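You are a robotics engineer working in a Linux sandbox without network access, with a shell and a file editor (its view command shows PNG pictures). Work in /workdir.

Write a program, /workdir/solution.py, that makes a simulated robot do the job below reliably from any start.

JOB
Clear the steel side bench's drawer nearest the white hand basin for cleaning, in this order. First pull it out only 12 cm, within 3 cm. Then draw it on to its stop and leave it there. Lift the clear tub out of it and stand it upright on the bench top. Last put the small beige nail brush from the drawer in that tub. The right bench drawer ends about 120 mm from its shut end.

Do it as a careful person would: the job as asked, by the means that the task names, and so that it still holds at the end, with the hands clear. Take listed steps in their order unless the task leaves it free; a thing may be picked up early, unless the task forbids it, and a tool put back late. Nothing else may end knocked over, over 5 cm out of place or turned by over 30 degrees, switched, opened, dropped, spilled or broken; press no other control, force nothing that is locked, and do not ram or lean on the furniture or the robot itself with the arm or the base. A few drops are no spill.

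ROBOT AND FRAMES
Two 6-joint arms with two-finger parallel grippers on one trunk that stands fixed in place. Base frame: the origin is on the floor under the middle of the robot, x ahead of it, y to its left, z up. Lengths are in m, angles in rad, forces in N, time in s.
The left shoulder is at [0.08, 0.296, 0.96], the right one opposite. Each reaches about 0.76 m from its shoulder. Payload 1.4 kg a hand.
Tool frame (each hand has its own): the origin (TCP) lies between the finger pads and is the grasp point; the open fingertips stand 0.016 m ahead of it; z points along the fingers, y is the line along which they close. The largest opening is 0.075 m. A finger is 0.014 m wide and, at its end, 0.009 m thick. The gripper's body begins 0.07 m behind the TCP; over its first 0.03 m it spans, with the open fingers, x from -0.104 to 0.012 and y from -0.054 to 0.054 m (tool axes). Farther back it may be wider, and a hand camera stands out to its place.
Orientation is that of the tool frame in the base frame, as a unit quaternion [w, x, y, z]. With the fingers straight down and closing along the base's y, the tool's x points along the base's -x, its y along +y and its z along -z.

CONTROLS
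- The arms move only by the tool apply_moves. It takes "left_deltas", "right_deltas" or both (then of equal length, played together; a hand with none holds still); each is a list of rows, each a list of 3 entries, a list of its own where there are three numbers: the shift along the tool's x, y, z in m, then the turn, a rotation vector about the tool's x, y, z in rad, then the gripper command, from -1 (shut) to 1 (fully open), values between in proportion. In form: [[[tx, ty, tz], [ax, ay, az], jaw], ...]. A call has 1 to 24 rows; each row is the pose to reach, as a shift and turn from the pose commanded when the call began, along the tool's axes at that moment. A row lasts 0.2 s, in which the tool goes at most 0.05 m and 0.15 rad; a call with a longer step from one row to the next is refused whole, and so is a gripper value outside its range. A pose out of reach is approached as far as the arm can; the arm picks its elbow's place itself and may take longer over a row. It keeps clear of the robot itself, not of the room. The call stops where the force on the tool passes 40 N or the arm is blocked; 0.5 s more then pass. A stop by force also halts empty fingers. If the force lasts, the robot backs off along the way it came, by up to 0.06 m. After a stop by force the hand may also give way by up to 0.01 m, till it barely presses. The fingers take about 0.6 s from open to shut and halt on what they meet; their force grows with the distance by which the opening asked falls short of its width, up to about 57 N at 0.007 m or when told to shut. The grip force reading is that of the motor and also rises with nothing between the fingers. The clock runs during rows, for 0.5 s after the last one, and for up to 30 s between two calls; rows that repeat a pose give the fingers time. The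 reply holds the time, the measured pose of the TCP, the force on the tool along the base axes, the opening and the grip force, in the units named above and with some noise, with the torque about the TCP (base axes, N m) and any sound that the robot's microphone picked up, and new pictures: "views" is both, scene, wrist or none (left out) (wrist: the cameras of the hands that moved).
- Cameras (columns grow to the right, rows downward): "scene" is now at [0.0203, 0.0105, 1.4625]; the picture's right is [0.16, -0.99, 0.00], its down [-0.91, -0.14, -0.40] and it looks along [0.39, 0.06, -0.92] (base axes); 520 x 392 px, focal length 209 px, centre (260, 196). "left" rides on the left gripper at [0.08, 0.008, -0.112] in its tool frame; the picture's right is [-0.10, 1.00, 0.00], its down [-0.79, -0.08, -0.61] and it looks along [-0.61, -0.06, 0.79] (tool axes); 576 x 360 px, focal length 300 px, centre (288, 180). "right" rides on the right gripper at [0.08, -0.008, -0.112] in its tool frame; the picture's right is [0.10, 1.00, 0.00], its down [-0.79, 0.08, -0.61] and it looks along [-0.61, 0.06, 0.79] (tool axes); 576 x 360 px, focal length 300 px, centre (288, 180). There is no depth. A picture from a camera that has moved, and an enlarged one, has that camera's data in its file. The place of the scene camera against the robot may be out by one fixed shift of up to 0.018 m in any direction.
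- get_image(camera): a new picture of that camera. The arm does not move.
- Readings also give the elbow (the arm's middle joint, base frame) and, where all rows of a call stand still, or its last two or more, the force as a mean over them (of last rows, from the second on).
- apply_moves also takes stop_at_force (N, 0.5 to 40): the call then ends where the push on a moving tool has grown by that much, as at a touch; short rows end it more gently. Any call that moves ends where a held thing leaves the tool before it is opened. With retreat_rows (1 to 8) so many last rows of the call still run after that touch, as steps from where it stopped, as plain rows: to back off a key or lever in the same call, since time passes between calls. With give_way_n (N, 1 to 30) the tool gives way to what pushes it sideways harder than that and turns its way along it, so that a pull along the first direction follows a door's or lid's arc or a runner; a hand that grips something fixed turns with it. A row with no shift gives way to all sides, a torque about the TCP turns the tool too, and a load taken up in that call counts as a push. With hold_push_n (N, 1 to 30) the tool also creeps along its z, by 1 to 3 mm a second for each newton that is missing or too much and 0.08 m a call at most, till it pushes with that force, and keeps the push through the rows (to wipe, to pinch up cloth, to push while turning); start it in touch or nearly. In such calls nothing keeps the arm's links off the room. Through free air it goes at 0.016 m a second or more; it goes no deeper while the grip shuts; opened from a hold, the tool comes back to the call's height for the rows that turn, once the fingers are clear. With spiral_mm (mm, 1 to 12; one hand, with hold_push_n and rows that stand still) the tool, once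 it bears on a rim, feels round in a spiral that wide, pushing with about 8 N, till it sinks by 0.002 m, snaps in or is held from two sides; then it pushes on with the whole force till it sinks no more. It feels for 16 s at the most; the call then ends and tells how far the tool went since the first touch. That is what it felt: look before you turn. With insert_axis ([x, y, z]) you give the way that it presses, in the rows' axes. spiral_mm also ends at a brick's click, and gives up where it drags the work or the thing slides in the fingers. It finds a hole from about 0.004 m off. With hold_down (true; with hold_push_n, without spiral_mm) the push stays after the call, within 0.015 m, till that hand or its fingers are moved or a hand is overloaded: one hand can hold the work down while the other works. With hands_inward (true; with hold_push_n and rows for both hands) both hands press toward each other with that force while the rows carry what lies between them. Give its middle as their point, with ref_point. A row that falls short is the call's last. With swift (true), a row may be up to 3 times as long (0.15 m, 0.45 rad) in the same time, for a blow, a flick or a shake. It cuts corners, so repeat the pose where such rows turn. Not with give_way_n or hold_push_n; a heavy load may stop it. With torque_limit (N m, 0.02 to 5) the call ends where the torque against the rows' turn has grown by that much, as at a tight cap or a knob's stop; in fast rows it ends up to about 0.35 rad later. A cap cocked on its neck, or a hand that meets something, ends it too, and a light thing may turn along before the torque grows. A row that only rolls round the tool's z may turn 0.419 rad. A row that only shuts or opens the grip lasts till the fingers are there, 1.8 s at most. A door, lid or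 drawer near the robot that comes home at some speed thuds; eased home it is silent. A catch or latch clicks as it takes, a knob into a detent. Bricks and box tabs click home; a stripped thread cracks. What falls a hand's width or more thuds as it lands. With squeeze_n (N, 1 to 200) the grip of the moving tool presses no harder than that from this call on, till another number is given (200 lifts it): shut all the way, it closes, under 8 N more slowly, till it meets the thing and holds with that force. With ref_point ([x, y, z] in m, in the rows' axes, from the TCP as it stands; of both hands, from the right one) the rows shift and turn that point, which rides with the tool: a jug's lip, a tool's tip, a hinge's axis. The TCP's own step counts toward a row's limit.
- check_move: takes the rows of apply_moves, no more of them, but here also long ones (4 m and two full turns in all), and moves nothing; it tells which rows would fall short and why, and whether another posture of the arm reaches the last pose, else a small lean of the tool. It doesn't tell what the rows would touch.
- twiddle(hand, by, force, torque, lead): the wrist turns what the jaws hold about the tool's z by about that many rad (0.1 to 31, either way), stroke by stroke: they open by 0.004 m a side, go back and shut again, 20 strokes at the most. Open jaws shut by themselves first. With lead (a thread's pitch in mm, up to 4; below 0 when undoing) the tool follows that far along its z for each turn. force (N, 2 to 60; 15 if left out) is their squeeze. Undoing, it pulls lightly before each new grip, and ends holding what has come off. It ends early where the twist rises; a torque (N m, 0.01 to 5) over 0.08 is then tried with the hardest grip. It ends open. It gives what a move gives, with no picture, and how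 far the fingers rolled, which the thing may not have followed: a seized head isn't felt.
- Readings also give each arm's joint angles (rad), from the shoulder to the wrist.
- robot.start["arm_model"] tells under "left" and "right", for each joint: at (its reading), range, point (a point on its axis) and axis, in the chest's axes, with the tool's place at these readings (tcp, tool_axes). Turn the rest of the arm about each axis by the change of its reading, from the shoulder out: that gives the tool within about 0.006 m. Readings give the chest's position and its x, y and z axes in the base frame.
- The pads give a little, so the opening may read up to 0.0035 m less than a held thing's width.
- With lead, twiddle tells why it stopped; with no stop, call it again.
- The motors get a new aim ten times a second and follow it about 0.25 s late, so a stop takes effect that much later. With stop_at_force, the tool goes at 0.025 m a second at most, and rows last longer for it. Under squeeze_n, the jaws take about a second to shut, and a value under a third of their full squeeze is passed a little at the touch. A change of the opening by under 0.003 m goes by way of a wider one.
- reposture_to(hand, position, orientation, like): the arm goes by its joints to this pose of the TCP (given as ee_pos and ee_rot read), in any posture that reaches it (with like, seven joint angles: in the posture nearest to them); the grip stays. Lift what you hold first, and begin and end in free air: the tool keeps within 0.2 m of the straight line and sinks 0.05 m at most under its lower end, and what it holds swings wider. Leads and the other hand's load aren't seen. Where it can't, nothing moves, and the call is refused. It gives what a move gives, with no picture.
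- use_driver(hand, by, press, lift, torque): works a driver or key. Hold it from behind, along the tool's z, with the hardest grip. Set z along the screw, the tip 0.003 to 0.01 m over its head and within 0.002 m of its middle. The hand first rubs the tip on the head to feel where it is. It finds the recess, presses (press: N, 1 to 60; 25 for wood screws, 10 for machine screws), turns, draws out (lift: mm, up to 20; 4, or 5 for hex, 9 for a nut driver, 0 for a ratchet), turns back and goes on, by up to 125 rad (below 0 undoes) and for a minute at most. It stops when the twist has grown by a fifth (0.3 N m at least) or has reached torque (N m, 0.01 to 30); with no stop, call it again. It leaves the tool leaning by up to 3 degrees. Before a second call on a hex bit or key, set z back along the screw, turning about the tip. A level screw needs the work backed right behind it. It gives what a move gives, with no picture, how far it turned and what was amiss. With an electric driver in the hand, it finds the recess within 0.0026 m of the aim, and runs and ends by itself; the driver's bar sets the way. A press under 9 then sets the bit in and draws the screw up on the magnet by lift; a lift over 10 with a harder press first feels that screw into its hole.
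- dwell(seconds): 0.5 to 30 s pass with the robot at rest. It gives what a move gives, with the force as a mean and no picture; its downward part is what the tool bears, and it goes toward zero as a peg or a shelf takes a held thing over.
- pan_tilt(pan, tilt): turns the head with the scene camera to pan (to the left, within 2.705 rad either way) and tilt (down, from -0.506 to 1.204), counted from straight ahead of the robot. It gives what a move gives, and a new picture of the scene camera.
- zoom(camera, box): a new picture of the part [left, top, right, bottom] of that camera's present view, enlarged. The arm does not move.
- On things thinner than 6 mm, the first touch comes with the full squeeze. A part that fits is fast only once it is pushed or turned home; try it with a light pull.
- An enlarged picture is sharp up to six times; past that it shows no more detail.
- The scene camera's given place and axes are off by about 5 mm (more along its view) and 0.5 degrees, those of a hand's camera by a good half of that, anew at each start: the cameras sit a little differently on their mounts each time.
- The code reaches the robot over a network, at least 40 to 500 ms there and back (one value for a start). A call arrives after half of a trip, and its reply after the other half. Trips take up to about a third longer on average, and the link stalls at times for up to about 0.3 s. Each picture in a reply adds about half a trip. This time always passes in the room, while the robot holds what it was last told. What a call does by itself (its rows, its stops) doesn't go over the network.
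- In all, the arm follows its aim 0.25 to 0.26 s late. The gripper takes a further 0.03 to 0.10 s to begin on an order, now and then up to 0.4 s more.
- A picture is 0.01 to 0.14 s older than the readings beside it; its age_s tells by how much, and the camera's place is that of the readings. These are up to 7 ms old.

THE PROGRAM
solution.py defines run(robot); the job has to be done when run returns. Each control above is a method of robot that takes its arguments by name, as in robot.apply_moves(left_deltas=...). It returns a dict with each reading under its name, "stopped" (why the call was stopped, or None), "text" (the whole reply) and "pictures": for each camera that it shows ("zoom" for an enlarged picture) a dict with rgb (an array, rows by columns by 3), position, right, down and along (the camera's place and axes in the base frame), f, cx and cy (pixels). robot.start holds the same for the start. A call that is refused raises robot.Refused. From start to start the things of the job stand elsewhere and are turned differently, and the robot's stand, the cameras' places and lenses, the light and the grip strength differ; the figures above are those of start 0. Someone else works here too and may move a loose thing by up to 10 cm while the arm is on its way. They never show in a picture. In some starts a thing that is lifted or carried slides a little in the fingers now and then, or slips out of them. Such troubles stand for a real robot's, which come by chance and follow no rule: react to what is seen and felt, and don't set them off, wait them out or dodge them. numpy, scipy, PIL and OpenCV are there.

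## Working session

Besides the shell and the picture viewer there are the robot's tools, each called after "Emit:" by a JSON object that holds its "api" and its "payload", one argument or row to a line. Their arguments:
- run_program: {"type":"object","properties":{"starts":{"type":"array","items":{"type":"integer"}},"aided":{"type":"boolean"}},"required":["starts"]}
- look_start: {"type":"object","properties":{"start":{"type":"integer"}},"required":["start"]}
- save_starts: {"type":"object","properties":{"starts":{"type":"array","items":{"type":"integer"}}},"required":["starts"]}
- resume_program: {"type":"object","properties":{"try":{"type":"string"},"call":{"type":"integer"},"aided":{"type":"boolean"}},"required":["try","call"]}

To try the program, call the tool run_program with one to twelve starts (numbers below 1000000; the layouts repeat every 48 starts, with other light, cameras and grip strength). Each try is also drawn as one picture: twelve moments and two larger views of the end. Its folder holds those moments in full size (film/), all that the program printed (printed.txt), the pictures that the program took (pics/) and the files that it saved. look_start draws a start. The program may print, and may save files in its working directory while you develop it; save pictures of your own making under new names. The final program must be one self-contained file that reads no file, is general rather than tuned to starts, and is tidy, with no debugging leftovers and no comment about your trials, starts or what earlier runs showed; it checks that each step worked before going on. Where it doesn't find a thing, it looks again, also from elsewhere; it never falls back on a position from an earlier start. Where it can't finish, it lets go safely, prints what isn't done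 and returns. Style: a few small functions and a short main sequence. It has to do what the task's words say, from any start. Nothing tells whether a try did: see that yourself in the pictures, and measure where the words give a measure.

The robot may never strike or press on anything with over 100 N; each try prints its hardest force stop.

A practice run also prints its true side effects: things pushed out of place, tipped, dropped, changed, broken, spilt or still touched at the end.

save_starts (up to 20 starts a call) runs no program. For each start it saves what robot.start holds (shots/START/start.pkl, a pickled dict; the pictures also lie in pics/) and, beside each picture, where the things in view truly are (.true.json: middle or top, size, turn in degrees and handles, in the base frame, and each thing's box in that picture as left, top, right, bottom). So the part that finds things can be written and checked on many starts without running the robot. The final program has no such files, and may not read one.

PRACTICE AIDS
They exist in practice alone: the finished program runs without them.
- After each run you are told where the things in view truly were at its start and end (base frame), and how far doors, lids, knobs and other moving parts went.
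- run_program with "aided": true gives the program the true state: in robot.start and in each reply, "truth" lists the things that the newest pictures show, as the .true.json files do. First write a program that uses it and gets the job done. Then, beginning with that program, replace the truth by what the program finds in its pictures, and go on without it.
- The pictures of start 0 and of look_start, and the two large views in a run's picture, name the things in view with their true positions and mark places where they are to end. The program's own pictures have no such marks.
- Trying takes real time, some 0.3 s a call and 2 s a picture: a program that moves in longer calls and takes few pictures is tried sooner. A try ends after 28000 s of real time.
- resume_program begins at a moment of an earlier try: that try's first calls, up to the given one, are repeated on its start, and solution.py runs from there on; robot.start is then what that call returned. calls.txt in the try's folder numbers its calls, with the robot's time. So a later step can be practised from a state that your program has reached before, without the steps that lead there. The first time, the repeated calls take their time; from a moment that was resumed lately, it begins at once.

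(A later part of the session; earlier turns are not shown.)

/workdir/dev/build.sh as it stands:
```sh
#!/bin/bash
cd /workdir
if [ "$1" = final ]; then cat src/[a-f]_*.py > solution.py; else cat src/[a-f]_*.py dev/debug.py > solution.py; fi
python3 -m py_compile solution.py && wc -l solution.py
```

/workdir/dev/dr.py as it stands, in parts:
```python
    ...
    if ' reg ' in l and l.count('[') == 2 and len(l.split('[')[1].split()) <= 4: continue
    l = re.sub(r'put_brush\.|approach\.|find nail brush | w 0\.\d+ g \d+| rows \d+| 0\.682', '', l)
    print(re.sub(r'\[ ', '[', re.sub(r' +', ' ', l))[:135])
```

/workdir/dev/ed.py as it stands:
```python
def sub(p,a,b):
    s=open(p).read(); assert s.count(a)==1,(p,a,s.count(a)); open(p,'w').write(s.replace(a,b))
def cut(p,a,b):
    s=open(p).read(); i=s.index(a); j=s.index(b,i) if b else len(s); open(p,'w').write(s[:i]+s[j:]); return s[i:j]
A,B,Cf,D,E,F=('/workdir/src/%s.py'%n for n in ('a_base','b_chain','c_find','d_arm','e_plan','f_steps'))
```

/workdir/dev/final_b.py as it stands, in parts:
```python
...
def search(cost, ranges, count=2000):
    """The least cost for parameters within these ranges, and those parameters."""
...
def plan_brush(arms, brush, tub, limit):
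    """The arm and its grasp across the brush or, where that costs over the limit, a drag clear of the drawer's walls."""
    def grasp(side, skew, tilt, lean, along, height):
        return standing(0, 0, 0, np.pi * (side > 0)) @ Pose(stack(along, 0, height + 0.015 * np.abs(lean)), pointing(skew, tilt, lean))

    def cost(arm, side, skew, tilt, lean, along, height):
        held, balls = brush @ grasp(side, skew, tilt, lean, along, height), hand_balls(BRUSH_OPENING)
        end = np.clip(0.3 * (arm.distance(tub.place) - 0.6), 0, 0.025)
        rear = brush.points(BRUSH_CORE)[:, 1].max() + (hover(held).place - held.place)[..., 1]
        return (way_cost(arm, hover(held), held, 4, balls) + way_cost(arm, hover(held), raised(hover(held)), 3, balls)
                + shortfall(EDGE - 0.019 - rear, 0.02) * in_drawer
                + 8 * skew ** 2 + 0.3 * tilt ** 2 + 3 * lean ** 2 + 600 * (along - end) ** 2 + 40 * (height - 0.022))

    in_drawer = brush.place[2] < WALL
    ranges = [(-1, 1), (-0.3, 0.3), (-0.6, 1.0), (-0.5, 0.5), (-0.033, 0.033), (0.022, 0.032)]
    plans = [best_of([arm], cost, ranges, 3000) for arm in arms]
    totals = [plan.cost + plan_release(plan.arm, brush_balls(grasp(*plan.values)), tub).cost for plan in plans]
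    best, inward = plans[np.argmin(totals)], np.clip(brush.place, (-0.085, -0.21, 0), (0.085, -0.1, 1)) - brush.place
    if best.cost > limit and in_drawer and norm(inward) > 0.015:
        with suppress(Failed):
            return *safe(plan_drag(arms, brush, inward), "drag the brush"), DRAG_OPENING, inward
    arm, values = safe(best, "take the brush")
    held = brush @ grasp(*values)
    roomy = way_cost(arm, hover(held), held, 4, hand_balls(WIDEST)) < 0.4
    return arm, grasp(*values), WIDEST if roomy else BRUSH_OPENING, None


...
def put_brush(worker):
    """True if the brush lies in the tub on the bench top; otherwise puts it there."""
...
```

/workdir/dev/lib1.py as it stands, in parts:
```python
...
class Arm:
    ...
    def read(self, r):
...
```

```bash
cd /workdir; cp dev/final_b.py solution.py; for s in 163 149; do t=$(grep "FAILED" runs/038_start$s/detail.txt | head -1 | awk '{print $1}'); echo == $s $t; awk -v a=$((t-75)) -v b=$((t+22)) '$1>=a && $1<=b' runs/038_start$s/detail.txt | grep -v " reg \|rest\.\|reposture\|clear tub\|plan_survey\|stops so far" | sed -E 's/put_brush\.//; s/ +/ /g; s/find nail brush//' | cut -c1-165; done
```

```text
== 163 245
 171 #61 stand_tub.carry_tub.settle r rows 13 f [2 5 2] w 0.0168 g 56 at [-0.176 0.074 0.97 ] lag [-3 0 -6] 1 | in hand [ 41 -84 19] foot 0.851 tilt 21
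 172 #62 stand_tub.carry_tub.release r rows 1 f [0 2 0] w 0.0167 g 56 at [-0.175 0.074 0.97 ] lag [-1 0 0] 0 | in hand [ 40 -83 19] foot 0.852 tilt 21
 174 #63 stand_tub.carry_tub.release r rows 5 f [ 0 -1 0] w 0.0547 g 0 at [-0.175 0.074 0.969] lag [-1 0 1] 0 
 177 #64 stand_tub.carry_tub.move r rows 11 f [ 2 6 -1] w 0.0547 g 0 at [-0.173 0.019 1.026] lag [ 1 -4 6] 0 
 185  head 0.682 0.59 [-0.121 -0.245 0.682] 39 err [-1. 1. 1.] -3 tilt 0
 185  head 0.86 0.02 [ 0.22 -0.018 0.86 ] 117 err [340. 228. 179.] 75 tilt 0
 185 search plan_brush 6.9 [-0.905, -0.3, 0.636, -0.079, 0.011, 0.031]
 185 search plan_brush 0.7 [-0.86, -0.181, 0.064, 0.056, 0.033, 0.029]
 185 search plan_release 1.5 [0.911, 1.355, 0.044, -0.021, -0.006, 0.09]
 185 search plan_release 1.3 [1.289, 1.5, 0.02, -0.032, -0.025, 0.081]
 217 #73 approach.survey.travel r rows 13 f [-2 -5 -2] w 0.0748 g 0 at [-0.157 -0.317 0.929] lag [0 2 0] 0 
 217  hand 0.682 0.59 [-0.123 -0.245 0.682] 42 err [-3. 1. 1.] 0 tilt 0
 223 #75 approach.travel r rows 8 f [-3 -7 2] w 0.0748 g 0 at [-0.101 -0.227 0.825] lag [ 1 0 -4] 1 
 223  hand 0.682 0.56 [-0.119 -0.253 0.682] 42 err [ 1. -7. 1.] 0 tilt 0
 223  head 0.682 0.47 [-0.123 -0.247 0.682] 45 err [-3. -1. 1.] 3 tilt 0
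 229 #78 approach.move r rows 2 f [-2 -6 -1] w 0.0748 g 0 at [-0.099 -0.23 0.821] lag [ 0 2 -3] 1 
 233 #79 approach.move r rows 14 f [-1 -4 2] w 0.0748 g 0 at [-0.098 -0.223 0.712] lag [-1 2 -3] 0 
 235 #80 carry_brush.take r rows 5 f [-1 -3 2] w 0.0332 g 55 at [-0.097 -0.221 0.712] lag [-2 0 -4] 0 | in hand [35 -5 11] foot 0.681 tilt 2
 235 search plan_release 1.3 [1.366, 1.5, 0.006, -0.027, -0.024, 0.079]
 239 #81 carry_brush.lift r rows 3 f [ 1 0 -4] w 0.0332 g 56 at [-0.1 -0.227 0.716] lag [ 2 5 13] 1 | in hand [35 -6 12] foot 0.683 tilt 2
 242 #82 carry_brush.move r rows 14 f [ 0 -1 -2] w 0.0332 g 56 at [-0.1 -0.227 0.829] lag [1 2 9] 1 | in hand [38 -6 11] foot 0.797 tilt 2
 245 TEXT heard: thud
 245 TEXT stopped in row 8 (right hand): the held thing left the tool; the commanded pose is now the measured one
 245 FAILED the right arm was stopped (stopped in row 8 (right hand): the held thing left the tool; the commanded pose is now the measured one)
 246 #84 let_go.let_go.release r rows 1 f [0 0 0] w 0.0000 g 42 at [-0.098 -0.225 0.938] lag [0 0 0] 0 
 248 #85 let_go.let_go.release r rows 5 f [0 0 0] w 0.0750 g 0 at [-0.098 -0.225 0.938] lag [0 0 0] 0 
 250 #86 let_go.let_go.move r rows 14 f [-4 -6 -4] w 0.0750 g 0 at [-0.099 -0.226 0.968] lag [-1 -6 79] 0 
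 250 search travel 218.4 [0.51, 0.635, -0.85, -0.115, -0.172, 0.299]
 260  head 0.682 0.00 [-0.171 -0.301 0.682] 0 err [ 415. -262. 682.] 20 tilt 180
 260  head 0.86 0.04 [ 0.166 -0.004 0.86 ] 39 err [752. 35. 860.] 59 tilt 180
== 149 205
 130 #57 stand_tub.carry_tub.take r rows 5 f [-3 -6 1] w 0.0170 g 60 at [-0.044 -0.041 0.772] lag [ -2 -2 -10] 1 | in hand [ 39 -85 15] foot 0.680 tilt 1
 132 #58 stand_tub.carry_tub.lift r rows 6 f [ 4 7 -5] w 0.0169 g 59 at [-0.048 -0.052 0.783] lag [ 2 8 24] 3 | in hand [ 41 -83 16] foot 0.677 tilt 5
 134 #59 stand_tub.carry_tub.move r rows 7 f [ 3 7 -5] w 0.0169 g 59 at [-0.05 -0.108 0.784] lag [ 9 10 26] 5 | in hand [ 42 -81 19] foot 0.678 tilt 5
 137 #60 stand_tub.carry_tub.move r rows 16 f [-1 0 -6] w 0.0165 g 60 at [-0.042 -0.104 0.982] lag [ 6 8 39] 7 | in hand [ 45 -77 15] foot 0.876 tilt 5
 141 #61 stand_tub.carry_tub.move r rows 17 f [ -3 -17 -6] w 0.0165 g 60 at [-0.176 0.071 1.014] lag [ 1 9 40] 7 | in hand [ 47 -79 13] foot 0.892 tilt 18
 145 #62 stand_tub.carry_tub.settle r rows 13 f [-2 -5 0] w 0.0165 g 59 at [-0.177 0.073 0.974] lag [-4 -1 -4] 1 | in hand [ 45 -80 14] foot 0.852 tilt 20
 146 #63 stand_tub.carry_tub.release r rows 1 f [0 0 0] w 0.0165 g 60 at [-0.176 0.073 0.975] lag [-1 0 -1] 0 | in hand [ 46 -78 15] foot 0.852 tilt 20
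 147 #64 stand_tub.carry_tub.release r rows 5 f [0 0 1] w 0.0546 g 0 at [-0.176 0.073 0.975] lag [-1 0 -1] 0 
 150 #65 stand_tub.carry_tub.move r rows 11 f [0 6 0] w 0.0546 g 0 at [-0.163 0.021 1.033] lag [ 0 -4 6] 1 
 159  head 0.682 0.53 [-0.141 -0.073 0.682] 60 err [ 2. -1. 1.] 0 tilt 0
 159  head 0.86 0.15 [-0.204 0.028 0.86 ] 87 err [-61. 100. 179.] 27 tilt 0
 159 search plan_brush 13.1 [-0.842, 0.075, 0.804, -0.363, -0.026, 0.024]
 159 search plan_brush 1.7 [-0.15, 0.274, 0.623, 0.463, 0.029, 0.022]
 159 search plan_release 1.5 [0.498, 0.944, -0.075, 0.0, -0.001, 0.088]
 159 search plan_release 1.4 [1.136, 1.465, 0.004, -0.021, -0.017, 0.082]
 189 #75 approach.survey.travel r rows 20 f [ -2 -13 -4] w 0.0746 g 0 at [-0.156 -0.154 0.931] lag [-1 1 -3] 1 
 189  hand 0.682 0.63 [-0.143 -0.069 0.682] 63 err [-0. 3. 1.] 3 tilt 0
 195 #77 approach.travel r rows 11 f [2 3 2] w 0.0598 g 0 at [-0.113 -0.079 0.813] lag [-2 -3 -9] 1 
 195  hand 0.682 0.45 [-0.141 -0.077 0.682] 66 err [ 2. -5. 1.] 6 tilt 0
 195  head 0.682 0.53 [-0.141 -0.073 0.682] 60 err [ 2. -1. 1.] 0 tilt 0
 200 #80 approach.move r rows 2 f [1 1 1] w 0.0598 g 0 at [-0.115 -0.083 0.805] lag [-2 -2 -8] 1 
 203 #81 approach.move r rows 13 f [ -3 -11 4] w 0.0598 g 0 at [-0.131 -0.047 0.711] lag [-1 2 -8] 1 
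 205 #82 carry_brush.take r rows 5 f [-1 -6 2] w 0.0001 g 46 at [-0.131 -0.043 0.71 ] lag [-1 -2 -7] 1 
 205 FAILED the fingers missed the brush
 206 #83 let_go.let_go.release r rows 1 f [ 2 4 -1] w 0.0001 g 46 at [-0.131 -0.043 0.71 ] lag [-1 0 -1] 0 
 208 #84 let_go.let_go.release r rows 5 f [ 2 -2 0] w 0.0596 g 0 at [-0.136 -0.045 0.711] lag [ 4 2 -1] 2 
 211 #85 let_go.let_go.move r rows 13 f [ 1 5 -2] w 0.0602 g 0 at [-0.115 -0.081 0.794] lag [ 1 -1 8] 1 
 219  head 0.682 0.50 [-0.143 -0.103 0.682] 99 err [2. 2. 1.] 1 tilt 0
 219  head 0.86 0.08 [-0.258 -0.022 0.86 ] 177 err [-113. 83. 179.] 79 tilt 0
 219 search plan_brush 15.0 [-0.822, 0.036, 0.066, -0.408, 0.006, 0.032]
 219 search plan_brush 9.3 [-0.852, -0.3, 0.519, 0.5, -0.033, 0.024]
 219 search plan_release 1.3 [0.484, 0.998, -0.119, -0.014, -0.008, 0.081]
 219 search plan_release 2.1 [1.347, 1.216, -0.091, -0.013, -0.002, 0.113]
 219 search plan_drag 5.9 [-1.541, 0.436, 0.032, 0.001]
 219 search plan_drag 0.1 [-1.727, -0.038, 0.161, 0.014]
```

```bash
cd /workdir; cat > dev/gs.py <<'EOF'
import glob, re, sys, numpy as np
rows = []
for f in sorted(sum((glob.glob('/workdir/runs/%s_*/detail.txt' % r) for r in sys.argv[1:]), [])):
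    L = open(f).read().split('\n'); plans = []
    for i, l in enumerate(L):
        m = re.search(r'search plan_brush ([\d.]+) (\[.*\])', l)
        if m: plans.append(eval(m.group(2)))
        if re.search(r'(carry_brush|dropping)\.take', l) and plans:
            side = l.split()[3]; p = plans[-2 if side == 'l' else -1]
            m = re.search(r'in hand \[(.*?)\]', l); x = [int(a) for a in m.group(1).split()] if m else None
            rest = ' '.join(L[i:i + 14]).split('release')[0]
            what = 'miss' if 'missed' in rest else 'slip' if 'left the tool' in rest else 'ok'
            rows.append((abs(p[4]) * 1000, what, x, f.split('/')[-2], p))
for a, b in ((0, 10), (10, 20), (20, 26), (26, 30), (30, 34)):
    r = [q for q in rows if a <= q[0] < b]
    print(a, b, len(r), {k: sum(q[1] == k for q in r) for k in ('ok', 'slip', 'miss')}, 'true |x|', np.percentile([abs(q[2][0]) for q in r if q[2]] or [0], [50, 90, 100]))
for q in rows:
    if q[1] != 'ok': print('%.0f' % q[0], *q[1:4], np.round(q[4][1:], 2).tolist())
EOF
python3 dev/gs.py 019 020 021 022 023 024 025 026 030 031 032 033 038
```

```text
0 10 49 {'ok': 49, 'slip': 0, 'miss': 0} true |x| [ 4.   8.2 43. ]
10 20 24 {'ok': 24, 'slip': 0, 'miss': 0} true |x| [ 15.5  21.4 270. ]
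20 26 38 {'ok': 38, 'slip': 0, 'miss': 0} true |x| [24. 28. 32.]
26 30 16 {'ok': 15, 'slip': 0, 'miss': 1} true |x| [ 27.  31. 213.]
30 34 27 {'ok': 26, 'slip': 0, 'miss': 1} true |x| [33.  36.5 41. ]
33 miss None 026_start53 [0.26, 0.69, 0.43, 0.03, 0.02]
29 miss None 038_start149 [0.27, 0.62, 0.46, 0.03, 0.02]
```

```bash
cd /workdir; sed -i "s/.split('release')\[0\]/.split('.release')[0]/" dev/gs.py; python3 dev/gs.py 019 020 021 022 023 024 025 026 030 031 032 033 038; grep -h -B4 "held thing left" runs/0{19,20,21,22,25,26,30,31,32,33,38}_*/detail.txt | grep -A1 "carry_brush\|dropping" | grep -B1 "TEXT" | grep "#" | sed -E 's/.*(carry_brush|dropping)\.([a-z]+).* at \[(.*)\] lag.*hand (\[.*\]).*/\2 \3 \4/; s/ +/ /g' | head -30
```

```text
0 10 49 {'ok': 47, 'slip': 2, 'miss': 0} true |x| [ 4.   8.2 43. ]
10 20 24 {'ok': 21, 'slip': 3, 'miss': 0} true |x| [ 15.5  21.4 270. ]
20 26 38 {'ok': 34, 'slip': 4, 'miss': 0} true |x| [24. 28. 32.]
26 30 16 {'ok': 14, 'slip': 1, 'miss': 1} true |x| [ 27.  31. 213.]
30 34 27 {'ok': 22, 'slip': 4, 'miss': 1} true |x| [33.  36.5 41. ]
24 slip [28, 2, -4] 019_start20 [0.01, 0.43, -0.11, 0.02, 0.02]
25 slip [28, 2, 7] 021_start31 [-0.0, 0.08, 0.11, 0.02, 0.02]
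26 slip [25, 1, 7] 025_start31 [-0.0, 0.08, 0.09, 0.03, 0.02]
33 slip [32, 0, 2] 025_start61 [-0.0, 0.13, -0.11, 0.03, 0.02]
33 miss None 026_start53 [0.26, 0.69, 0.43, 0.03, 0.02]
19 slip [18, -5, -6] 026_start64 [-0.29, 0.7, 0.13, 0.02, 0.02]
5 slip [3, -4, 18] 026_start64 [-0.04, 0.41, 0.22, -0.0, 0.03]
33 slip [34, -10, 12] 030_start19 [-0.19, 0.09, 0.02, 0.03, 0.03]
32 slip [34, -5, 11] 030_start19 [-0.19, 0.07, -0.02, 0.03, 0.03]
11 slip [8, 1, 2] 030_start41 [0.09, 0.71, 0.08, 0.01, 0.02]
3 slip [4, 0, 7] 032_start35 [0.0, 0.16, 0.08, 0.0, 0.02]
13 slip [14, 2, -1] 032_start35 [-0.17, 0.39, 0.04, 0.01, 0.02]
25 slip [28, -3, -6] 033_start40 [0.22, 0.69, -0.15, 0.02, 0.03]
23 slip [15, 3, -6] 033_start44 [0.04, 0.75, 0.08, 0.02, 0.02]
29 miss None 038_start149 [0.27, 0.62, 0.46, 0.03, 0.02]
33 slip [35, -5, 11] 038_start163 [-0.18, 0.06, 0.06, 0.03, 0.03]
lift -0. -0.247 0.708 [28 3 -2]
lift -0.063 -0.165 0.711 [29 1 7]
lift -0.066 -0.162 0.714 [27 0 7]
lift -0.102 -0.176 0.711 [33 -1 3]
lift -0.079 -0.241 0.708 [19 -6 -4]
lift -0.101 -0.226 0.718 [ 3 -4 19]
lift -0.099 -0.228 0.717 [ 33 -10 12]
lift -0.102 -0.236 0.719 [34 -5 12]
lift -0.084 -0.053 0.712 [9 2 2]
lift -0.098 -0.176 0.709 [5 0 7]
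lift -0.07 -0.209 0.705 [15 2 0]
lift -0.107 -0.203 0.717 [29 -3 -3]
lift 0.023 -0.155 0.706 [16 2 -5]
move -0.1 -0.227 0.829 [38 -6 11]
```

```bash
cd /workdir; python3 - <<'EOF'
exec(open('dev/ed.py').read())
sub(E, "(-0.033, 0.033), (0.022, 0.032)]", "(-0.024, 0.024), (0.022, 0.032)]")
sub(E, "- 0.6), 0, 0.025)", "- 0.6), 0, 0.022)")
EOF
cat >> dev/gs.py <<'EOF'
print(sorted({int(q[3].split('start')[1]) % 48 for q in rows if q[0] > 27.5}))
EOF
python3 dev/gs.py 019 020 021 022 023 024 025 026 038 | tail -1; dev/build.sh
```

```text
[5, 9, 13, 14, 16, 19, 24, 32, 33, 37, 38, 39, 43]
1405 solution.py
```

Emit:
{"api": "run_program", "payload": {
  "starts": [149,163,181,183,9,13,14,16,24,32,38,43],
  "aided": true
}}

```text
start 149: the program ran to its end; ended at 261 s after 102 calls; force stops 0; side effects: none; picture: runs/039_start149/film.png
truly, at the start (base frame, m): right bench drawer middle [0.822, 0.107, 0.714], slid to 0.0 (shut 0.0, open 0.36); steel pan middle [0.532, 0.386, 0.91], turned -45.0 degrees; middle bench drawer middle [0.535, 0.394, 0.714], slid to 0.0 (shut 0.0, open 0.36)
truly, at the end (base frame, m): right bench drawer middle [0.568, -0.148, 0.714], slid to 0.3599 (shut 0.0, open 0.36); clear tub middle [0.666, 0.102, 0.91], turned -33.0 degrees; side bench top [0.58, 0.509, 0.86], turned -135.0 degrees; nail brush middle [0.691, 0.103, 0.881], turned 13.0 degrees; flour scoop middle [0.36, 0.556, 0.887], turned -43.0 degrees; steel pan middle [0.532, 0.386, 0.91], turned -45.0 degrees; middle bench drawer middle [0.535, 0.394, 0.714], slid to 0.0 (shut 0.0, open 0.36); left bench drawer middle [0.248, 0.681, 0.714], slid to 0.0 (shut 0.0, open 0.36)
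truly, parts that move: right bench drawer slides from 0 (shut) to 360 (open) mm: 0 at the start, 0 to 360 on the way, 359.9 at the end; middle bench drawer slides from 0 (shut) to 360 (open) mm: 0 at the start, 0 to 0 on the way, 0 at the end; left bench drawer slides from 0 (shut) to 360 (open) mm: 0 at the start, 0 to 0 on the way, 0 at the end; double wall unit light button slides from 0 (shut) to 2 (open) mm: -0 at the start, -0 to -0 on the way, -0 at the end
Done.
END out 0.3599 tub [-0.107  0.092  0.86 ] 0 brush [0.017 0.018 0.004]

start 163: the program ran to its end; ended at 287 s after 101 calls; force stops 0; side effects: none; picture: runs/039_start163/film.png
truly, at the start (base frame, m): right bench drawer middle [0.858, 0.072, 0.714], slid to 0.0 (shut 0.0, open 0.36); side bench top [0.615, 0.474, 0.86], turned -135.0 degrees; steel pan middle [0.567, 0.351, 0.91], turned -45.0 degrees; flour scoop middle [0.395, 0.52, 0.887], turned -43.0 degrees; middle bench drawer middle [0.571, 0.359, 0.714], slid to 0.0 (shut 0.0, open 0.36); left bench drawer middle [0.284, 0.646, 0.714], slid to 0.0 (shut 0.0, open 0.36); tray of chicken breast middle [0.233, 0.681, 0.884], turned -47.0 degrees
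truly, at the end (base frame, m): right bench drawer middle [0.603, -0.183, 0.714], slid to 0.36 (shut 0.0, open 0.36); clear tub middle [0.729, 0.078, 0.91], turned 141.0 degrees; side bench top [0.615, 0.474, 0.86], turned -135.0 degrees; nail brush middle [0.718, 0.083, 0.881], turned -159.0 degrees; flour scoop middle [0.395, 0.52, 0.887], turned -43.0 degrees; steel pan middle [0.567, 0.351, 0.91], turned -45.0 degrees; tray of chicken breast middle [0.233, 0.681, 0.884], turned -47.0 degrees; left bench drawer middle [0.284, 0.646, 0.714], slid to 0.0 (shut 0.0, open 0.36); middle bench drawer middle [0.571, 0.359, 0.714], slid to 0.0 (shut 0.0, open 0.36)
truly, parts that move: right bench drawer slides from 0 (shut) to 360 (open) mm: 0 at the start, 0 to 360 on the way, 360 at the end; middle bench drawer slides from 0 (shut) to 360 (open) mm: 0 at the start, 0 to 0 on the way, 0 at the end; left bench drawer slides from 0 (shut) to 360 (open) mm: 0 at the start, 0 to 0 on the way, 0 at the end
Done.
END out 0.36 tub [-0.095  0.12   0.86 ] 0 brush [-0.011 -0.004  0.004]

start 181: the program ran to its end; ended at 514 s after 170 calls; force stops 0; side effects: none; picture: runs/039_start181/film.png
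truly, at the start (base frame, m): right bench drawer middle [0.822, 0.178, 0.714], slid to 0.0 (shut 0.0, open 0.36); steel pan middle [0.532, 0.457, 0.91], turned -45.0 degrees; middle bench drawer middle [0.535, 0.465, 0.714], slid to 0.0 (shut 0.0, open 0.36); flour scoop middle [0.36, 0.626, 0.887], turned -43.0 degrees
truly, at the end (base frame, m): right bench drawer middle [0.568, -0.077, 0.714], slid to 0.3598 (shut 0.0, open 0.36); clear tub middle [0.683, 0.185, 0.91], turned 66.0 degrees; side bench top [0.58, 0.58, 0.86], turned -135.0 degrees; nail brush middle [0.689, 0.189, 0.882], turned 29.0 degrees; steel pan middle [0.532, 0.457, 0.91], turned -45.0 degrees; flour scoop middle [0.36, 0.626, 0.887], turned -43.0 degrees; middle bench drawer middle [0.535, 0.465, 0.714], slid to 0.0 (shut 0.0, open 0.36)
truly, parts that move: right bench drawer slides from 0 (shut) to 360 (open) mm: 0 at the start, 0 to 360 on the way, 359.8 at the end; middle bench drawer slides from 0 (shut) to 360 (open) mm: 0 at the start, 0 to 0 on the way, 0 at the end
Trouble while trying to stand the tub on the bench top: the tub was moved
Done.
END out 0.3598 tub [-0.104  0.112  0.86 ] 0 brush [0.001 0.007 0.004]

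start 183: the program ran to its end; ended at 459 s after 152 calls; force stops 0; side effects: none; picture: runs/039_start183/film.png
truly, at the start (base frame, m): right bench drawer middle [0.822, 0.178, 0.714], slid to 0.0 (shut 0.0, open 0.36); steel pan middle [0.532, 0.457, 0.91], turned -45.0 degrees; middle bench drawer middle [0.535, 0.465, 0.714], slid to 0.0 (shut 0.0, open 0.36)
truly, at the end (base frame, m): right bench drawer middle [0.568, -0.077, 0.714], slid to 0.36 (shut 0.0, open 0.36); clear tub middle [0.686, 0.166, 0.91], turned 30.0 degrees; side bench top [0.58, 0.58, 0.86], turned -135.0 degrees; nail brush middle [0.672, 0.144, 0.882], turned -101.0 degrees; flour scoop middle [0.36, 0.626, 0.887], turned -43.0 degrees; steel pan middle [0.532, 0.457, 0.91], turned -45.0 degrees; tray of chicken breast middle [0.198, 0.787, 0.884], turned -47.0 degrees; middle bench drawer middle [0.535, 0.465, 0.714], slid to 0.0 (shut 0.0, open 0.36)
truly, parts that move: right bench drawer slides from 0 (shut) to 360 (open) mm: 0 at the start, 0 to 360 on the way, 360 at the end; middle bench drawer slides from 0 (shut) to 360 (open) mm: 0 at the start, 0 to 0 on the way, 0 at the end
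Done.
END out 0.36 tub [-0.088  0.101  0.86 ] 0 brush [ 0.006 -0.025  0.004]

start 9: the program ran to its end; ended at 320 s after 119 calls; force stops 0; side effects: none; picture: runs/039_start9/film.png
truly, at the start (base frame, m): right bench drawer middle [0.787, 0.142, 0.714], slid to 0.0 (shut 0.0, open 0.36); steel pan middle [0.496, 0.422, 0.91], turned -45.0 degrees; middle bench drawer middle [0.5, 0.429, 0.714], slid to 0.0 (shut 0.0, open 0.36)
truly, at the end (base frame, m): right bench drawer middle [0.533, -0.112, 0.714], slid to 0.36 (shut 0.0, open 0.36); clear tub middle [0.638, 0.155, 0.91], turned 152.0 degrees; side bench top [0.544, 0.544, 0.86], turned -135.0 degrees; nail brush middle [0.639, 0.158, 0.881], turned -161.0 degrees; steel pan middle [0.496, 0.422, 0.91], turned -45.0 degrees; flour scoop middle [0.325, 0.591, 0.887], turned -43.0 degrees; middle bench drawer middle [0.5, 0.429, 0.714], slid to 0.0 (shut 0.0, open 0.36)
truly, parts that move: right bench drawer slides from 0 (shut) to 360 (open) mm: 0 at the start, 0 to 360 on the way, 360 at the end; middle bench drawer slides from 0 (shut) to 360 (open) mm: 0 at the start, 0 to 0 on the way, 0 at the end
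Done.
END out 0.36 tub [-0.115  0.11   0.86 ] 0 brush [-0.001  0.003  0.004]

start 13: the program ran to its end; ended at 402 s after 137 calls; force stops 0; side effects: none; picture: runs/039_start13/film.png
truly, at the start (base frame, m): right bench drawer middle [0.822, 0.107, 0.714], slid to 0.0 (shut 0.0, open 0.36); steel pan middle [0.532, 0.386, 0.91], turned -45.0 degrees; middle bench drawer middle [0.535, 0.394, 0.714], slid to 0.0 (shut 0.0, open 0.36)
truly, at the end (base frame, m): right bench drawer middle [0.568, -0.148, 0.714], slid to 0.3599 (shut 0.0, open 0.36); clear tub middle [0.686, 0.103, 0.91], turned 144.0 degrees; side bench top [0.58, 0.509, 0.86], turned -135.0 degrees; nail brush middle [0.691, 0.113, 0.881], turned -166.0 degrees; flour scoop middle [0.36, 0.556, 0.887], turned -43.0 degrees; steel pan middle [0.532, 0.386, 0.91], turned -45.0 degrees; tray of chicken breast middle [0.198, 0.716, 0.884], turned -47.0 degrees; middle bench drawer middle [0.535, 0.394, 0.714], slid to 0.0 (shut 0.0, open 0.36); left bench drawer middle [0.248, 0.681, 0.714], slid to 0.0 (shut 0.0, open 0.36)
truly, parts that move: right bench drawer slides from 0 (shut) to 360 (open) mm: 0 at the start, 0 to 360 on the way, 359.9 at the end; middle bench drawer slides from 0 (shut) to 360 (open) mm: 0 at the start, 0 to 0 on the way, 0 at the end; left bench drawer slides from 0 (shut) to 360 (open) mm: 0 at the start, 0 to 0 on the way, 0 at the end; double wall unit light button slides from 0 (shut) to 2 (open) mm: -0 at the start, -0 to -0 on the way, -0 at the end
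Done.
END out 0.3599 tub [-0.094  0.107  0.86 ] 0 brush [-0.004  0.011  0.004]

start 14: the program ran to its end; ended at 274 s after 103 calls; force stops 0; side effects: none; picture: runs/039_start14/film.png
truly, at the start (base frame, m): right bench drawer middle [0.752, 0.178, 0.714], slid to 0.0 (shut 0.0, open 0.36); steel pan middle [0.461, 0.457, 0.91], turned -45.0 degrees; middle bench drawer middle [0.465, 0.465, 0.714], slid to 0.0 (shut 0.0, open 0.36)
truly, at the end (base frame, m): right bench drawer middle [0.497, -0.077, 0.714], slid to 0.36 (shut 0.0, open 0.36); clear tub middle [0.666, 0.22, 0.91], turned -49.0 degrees; side bench top [0.509, 0.58, 0.86], turned -135.0 degrees; nail brush middle [0.663, 0.212, 0.882], turned -95.0 degrees; steel pan middle [0.461, 0.457, 0.91], turned -45.0 degrees; flour scoop middle [0.289, 0.626, 0.887], turned -43.0 degrees; middle bench drawer middle [0.465, 0.465, 0.714], slid to 0.0 (shut 0.0, open 0.36)
truly, parts that move: right bench drawer slides from 0 (shut) to 360 (open) mm: 0 at the start, 0 to 360 on the way, 360 at the end; middle bench drawer slides from 0 (shut) to 360 (open) mm: 0 at the start, 0 to 0 on the way, 0 at the end
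Done.
END out 0.36 tub [-0.091  0.175  0.86 ] 0 brush [ 0.004 -0.008  0.004]

start 16: the program ran to its end; ended at 362 s after 124 calls; force stops 0; side effects: none; picture: runs/039_start16/film.png
truly, at the start (base frame, m): right bench drawer middle [0.822, 0.178, 0.714], slid to 0.0 (shut 0.0, open 0.36); steel pan middle [0.532, 0.457, 0.91], turned -45.0 degrees; middle bench drawer middle [0.535, 0.465, 0.714], slid to 0.0 (shut 0.0, open 0.36)
truly, at the end (base frame, m): right bench drawer middle [0.568, -0.077, 0.714], slid to 0.3599 (shut 0.0, open 0.36); clear tub middle [0.632, 0.177, 0.91], turned 104.0 degrees; side bench top [0.58, 0.58, 0.86], turned -135.0 degrees; nail brush middle [0.623, 0.171, 0.881], turned -157.0 degrees; steel pan middle [0.532, 0.457, 0.91], turned -45.0 degrees; flour scoop middle [0.36, 0.626, 0.887], turned -43.0 degrees; tray of chicken breast middle [0.198, 0.787, 0.884], turned -47.0 degrees; middle bench drawer middle [0.535, 0.465, 0.714], slid to 0.0 (shut 0.0, open 0.36)
truly, parts that move: right bench drawer slides from 0 (shut) to 360 (open) mm: 0 at the start, 0 to 360 on the way, 359.9 at the end; middle bench drawer slides from 0 (shut) to 360 (open) mm: 0 at the start, 0 to 0 on the way, 0 at the end
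Done.
END out 0.3599 tub [-0.134  0.071  0.86 ] 0 brush [-0.002 -0.011  0.004]

start 24: the program ran to its end; ended at 290 s after 106 calls; force stops 0; side effects: none; picture: runs/039_start24/film.png
truly, at the start (base frame, m): right bench drawer middle [0.787, 0.142, 0.714], slid to 0.0 (shut 0.0, open 0.36); steel pan middle [0.496, 0.422, 0.91], turned -45.0 degrees; middle bench drawer middle [0.5, 0.429, 0.714], slid to 0.0 (shut 0.0, open 0.36)
truly, at the end (base frame, m): right bench drawer middle [0.533, -0.112, 0.714], slid to 0.36 (shut 0.0, open 0.36); clear tub middle [0.653, 0.148, 0.91], turned 152.0 degrees; side bench top [0.544, 0.544, 0.86], turned -135.0 degrees; nail brush middle [0.653, 0.176, 0.881], turned 161.0 degrees; steel pan middle [0.496, 0.422, 0.91], turned -45.0 degrees; flour scoop middle [0.325, 0.591, 0.887], turned -43.0 degrees; middle bench drawer middle [0.5, 0.429, 0.714], slid to 0.0 (shut 0.0, open 0.36)
truly, parts that move: right bench drawer slides from 0 (shut) to 360 (open) mm: 0 at the start, 0 to 360 on the way, 360 at the end; middle bench drawer slides from 0 (shut) to 360 (open) mm: 0 at the start, 0 to 0 on the way, 0 at the end
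Done.
END out 0.36 tub [-0.099  0.116  0.86 ] 0 brush [-0.02  0.02  0.  ]

start 32: the program ran to its end; ended at 288 s after 107 calls; force stops 0; side effects: none; picture: runs/039_start32/film.png
truly, at the start (base frame, m): right bench drawer middle [0.787, 0.213, 0.714], slid to 0.0 (shut 0.0, open 0.36); steel pan middle [0.496, 0.492, 0.91], turned -45.0 degrees; middle bench drawer middle [0.5, 0.5, 0.714], slid to 0.0 (shut 0.0, open 0.36)
truly, at the end (base frame, m): right bench drawer middle [0.533, -0.042, 0.714], slid to 0.36 (shut 0.0, open 0.36); clear tub middle [0.642, 0.218, 0.91], turned 109.0 degrees; side bench top [0.544, 0.615, 0.86], turned -135.0 degrees; nail brush middle [0.649, 0.197, 0.882], turned -159.0 degrees; steel pan middle [0.496, 0.492, 0.91], turned -45.0 degrees; flour scoop middle [0.325, 0.662, 0.887], turned -43.0 degrees; middle bench drawer middle [0.5, 0.5, 0.714], slid to 0.0 (shut 0.0, open 0.36)
truly, parts that move: right bench drawer slides from 0 (shut) to 360 (open) mm: 0 at the start, 0 to 360 on the way, 360 at the end; middle bench drawer slides from 0 (shut) to 360 (open) mm: 0 at the start, 0 to 0 on the way, 0 at the end
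Done.
END out 0.36 tub [-0.106  0.107  0.86 ] 0 brush [ 0.02  -0.01   0.004]

start 38: the program ran to its end; ended at 300 s after 105 calls; force stops 0; side effects: none; picture: runs/039_start38/film.png
truly, at the start (base frame, m): right bench drawer middle [0.787, 0.142, 0.714], slid to 0.0 (shut 0.0, open 0.36); steel pan middle [0.496, 0.422, 0.91], turned -45.0 degrees; middle bench drawer middle [0.5, 0.429, 0.714], slid to 0.0 (shut 0.0, open 0.36)
truly, at the end (base frame, m): right bench drawer middle [0.534, -0.111, 0.714], slid to 0.3586 (shut 0.0, open 0.36); clear tub middle [0.61, 0.147, 0.91], turned -160.0 degrees; side bench top [0.544, 0.544, 0.86], turned -135.0 degrees; nail brush middle [0.585, 0.131, 0.909], turned -146.0 degrees; flour scoop middle [0.325, 0.591, 0.887], turned -43.0 degrees; steel pan middle [0.496, 0.422, 0.91], turned -45.0 degrees; middle bench drawer middle [0.5, 0.429, 0.714], slid to 0.0 (shut 0.0, open 0.36)
truly, parts that move: right bench drawer slides from 0 (shut) to 360 (open) mm: 0 at the start, 0 to 360 on the way, 358.6 at the end; middle bench drawer slides from 0 (shut) to 360 (open) mm: 0 at the start, 0 to 0 on the way, 0 at the end; double wall unit light button slides from 0 (shut) to 2 (open) mm: -0 at the start, -0 to -0 on the way, -0 at the end
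Done.
END out 0.3586 tub [-0.129  0.085  0.86 ] 0 brush [-0.006 -0.029 -0.002]

start 43: the program ran to its end; ended at 464 s after 151 calls; force stops 0; side effects: none; picture: runs/039_start43/film.png
truly, at the start (base frame, m): right bench drawer middle [0.822, 0.178, 0.714], slid to 0.0 (shut 0.0, open 0.36); steel pan middle [0.532, 0.457, 0.91], turned -45.0 degrees; middle bench drawer middle [0.535, 0.465, 0.714], slid to 0.0 (shut 0.0, open 0.36)
truly, at the end (base frame, m): right bench drawer middle [0.568, -0.077, 0.714], slid to 0.3599 (shut 0.0, open 0.36); clear tub middle [0.694, 0.159, 0.91], turned 44.0 degrees; side bench top [0.58, 0.58, 0.86], turned -135.0 degrees; nail brush middle [0.702, 0.177, 0.881], turned 1.0 degrees; steel pan middle [0.532, 0.457, 0.91], turned -45.0 degrees; flour scoop middle [0.36, 0.626, 0.887], turned -43.0 degrees; middle bench drawer middle [0.535, 0.465, 0.714], slid to 0.0 (shut 0.0, open 0.36)
truly, parts that move: right bench drawer slides from 0 (shut) to 360 (open) mm: 0 at the start, 0 to 360 on the way, 359.9 at the end; middle bench drawer slides from 0 (shut) to 360 (open) mm: 0 at the start, 0 to 0 on the way, 0 at the end
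Done.
END out 0.3599 tub [-0.078  0.102  0.86 ] 0 brush [-0.007  0.018  0.004]
```

```bash
cd /workdir; cp dev/final_b.py solution.py; python3 dev/gs.py 039; for f in runs/039_*/detail.txt; do echo $(echo $f | cut -d/ -f2) drags $(grep -c "put_brush.release . rows 5" $f) leant $(grep -c leant $f) plans $(grep "search plan_brush" $f | awk '{printf "%s ", $4}') "| drag" $(grep "search plan_drag" $f | awk '{printf "%s ", $4}'); done
```

```text
0 10 0 {'ok': 0, 'slip': 0, 'miss': 0} true |x| [0. 0. 0.]
10 20 2 {'ok': 2, 'slip': 0, 'miss': 0} true |x| [19.  19.8 20. ]
20 26 10 {'ok': 10, 'slip': 0, 'miss': 0} true |x| [29.  30.1 31. ]
26 30 0 {'ok': 0, 'slip': 0, 'miss': 0} true |x| [0. 0. 0.]
30 34 0 {'ok': 0, 'slip': 0, 'miss': 0} true |x| [0. 0. 0.]
[]
039_start13 drags 2 leant 0 plans 13.7 13.6 19.4 6.2 1.4 0.2 | drag 7.2 0.5 2.8 0.0
039_start14 drags 0 leant 0 plans 3.9 0.6 | drag
039_start149 drags 0 leant 0 plans 12.8 2.1 | drag
039_start16 drags 0 leant 0 plans 1.3 1.4 | drag
039_start163 drags 0 leant 0 plans 7.9 0.9 | drag
039_start181 drags 0 leant 0 plans 11.7 1.5 | drag
039_start183 drags 0 leant 0 plans 7.1 0.6 | drag
039_start24 drags 0 leant 0 plans 1.4 1.7 | drag
039_start32 drags 0 leant 0 plans 2.6 7.0 | drag
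039_start38 drags 0 leant 0 plans 3.2 0.5 | drag
039_start43 drags 1 leant 0 plans 11.3 15.2 3.8 0.0 | drag 0.8 1.0
039_start9 drags 1 leant 0 plans 5.8 3.2 0.8 1.1 | drag 0.4 0.0
```

```bash
cd /workdir; dev/build.sh final; cp solution.py dev/final_c.py; rm -rf src_v5; cp -r src src_v5; md5sum solution.py; diff dev/final_b.py solution.py; grep -n "open(\|pickle\|truth\|debug" solution.py
```

```text
1312 solution.py
c6fd3aac37fba98f4efbc0508bfbdc11  solution.py
1056c1056
<         end = np.clip(0.3 * (arm.distance(tub.place) - 0.6), 0, 0.025)
---
>         end = np.clip(0.3 * (arm.distance(tub.place) - 0.6), 0, 0.022)
1063c1063
<     ranges = [(-1, 1), (-0.3, 0.3), (-0.6, 1.0), (-0.5, 0.5), (-0.033, 0.033), (0.022, 0.032)]
---
>     ranges = [(-1, 1), (-0.3, 0.3), (-0.6, 1.0), (-0.5, 0.5), (-0.024, 0.024), (0.022, 0.032)]
```

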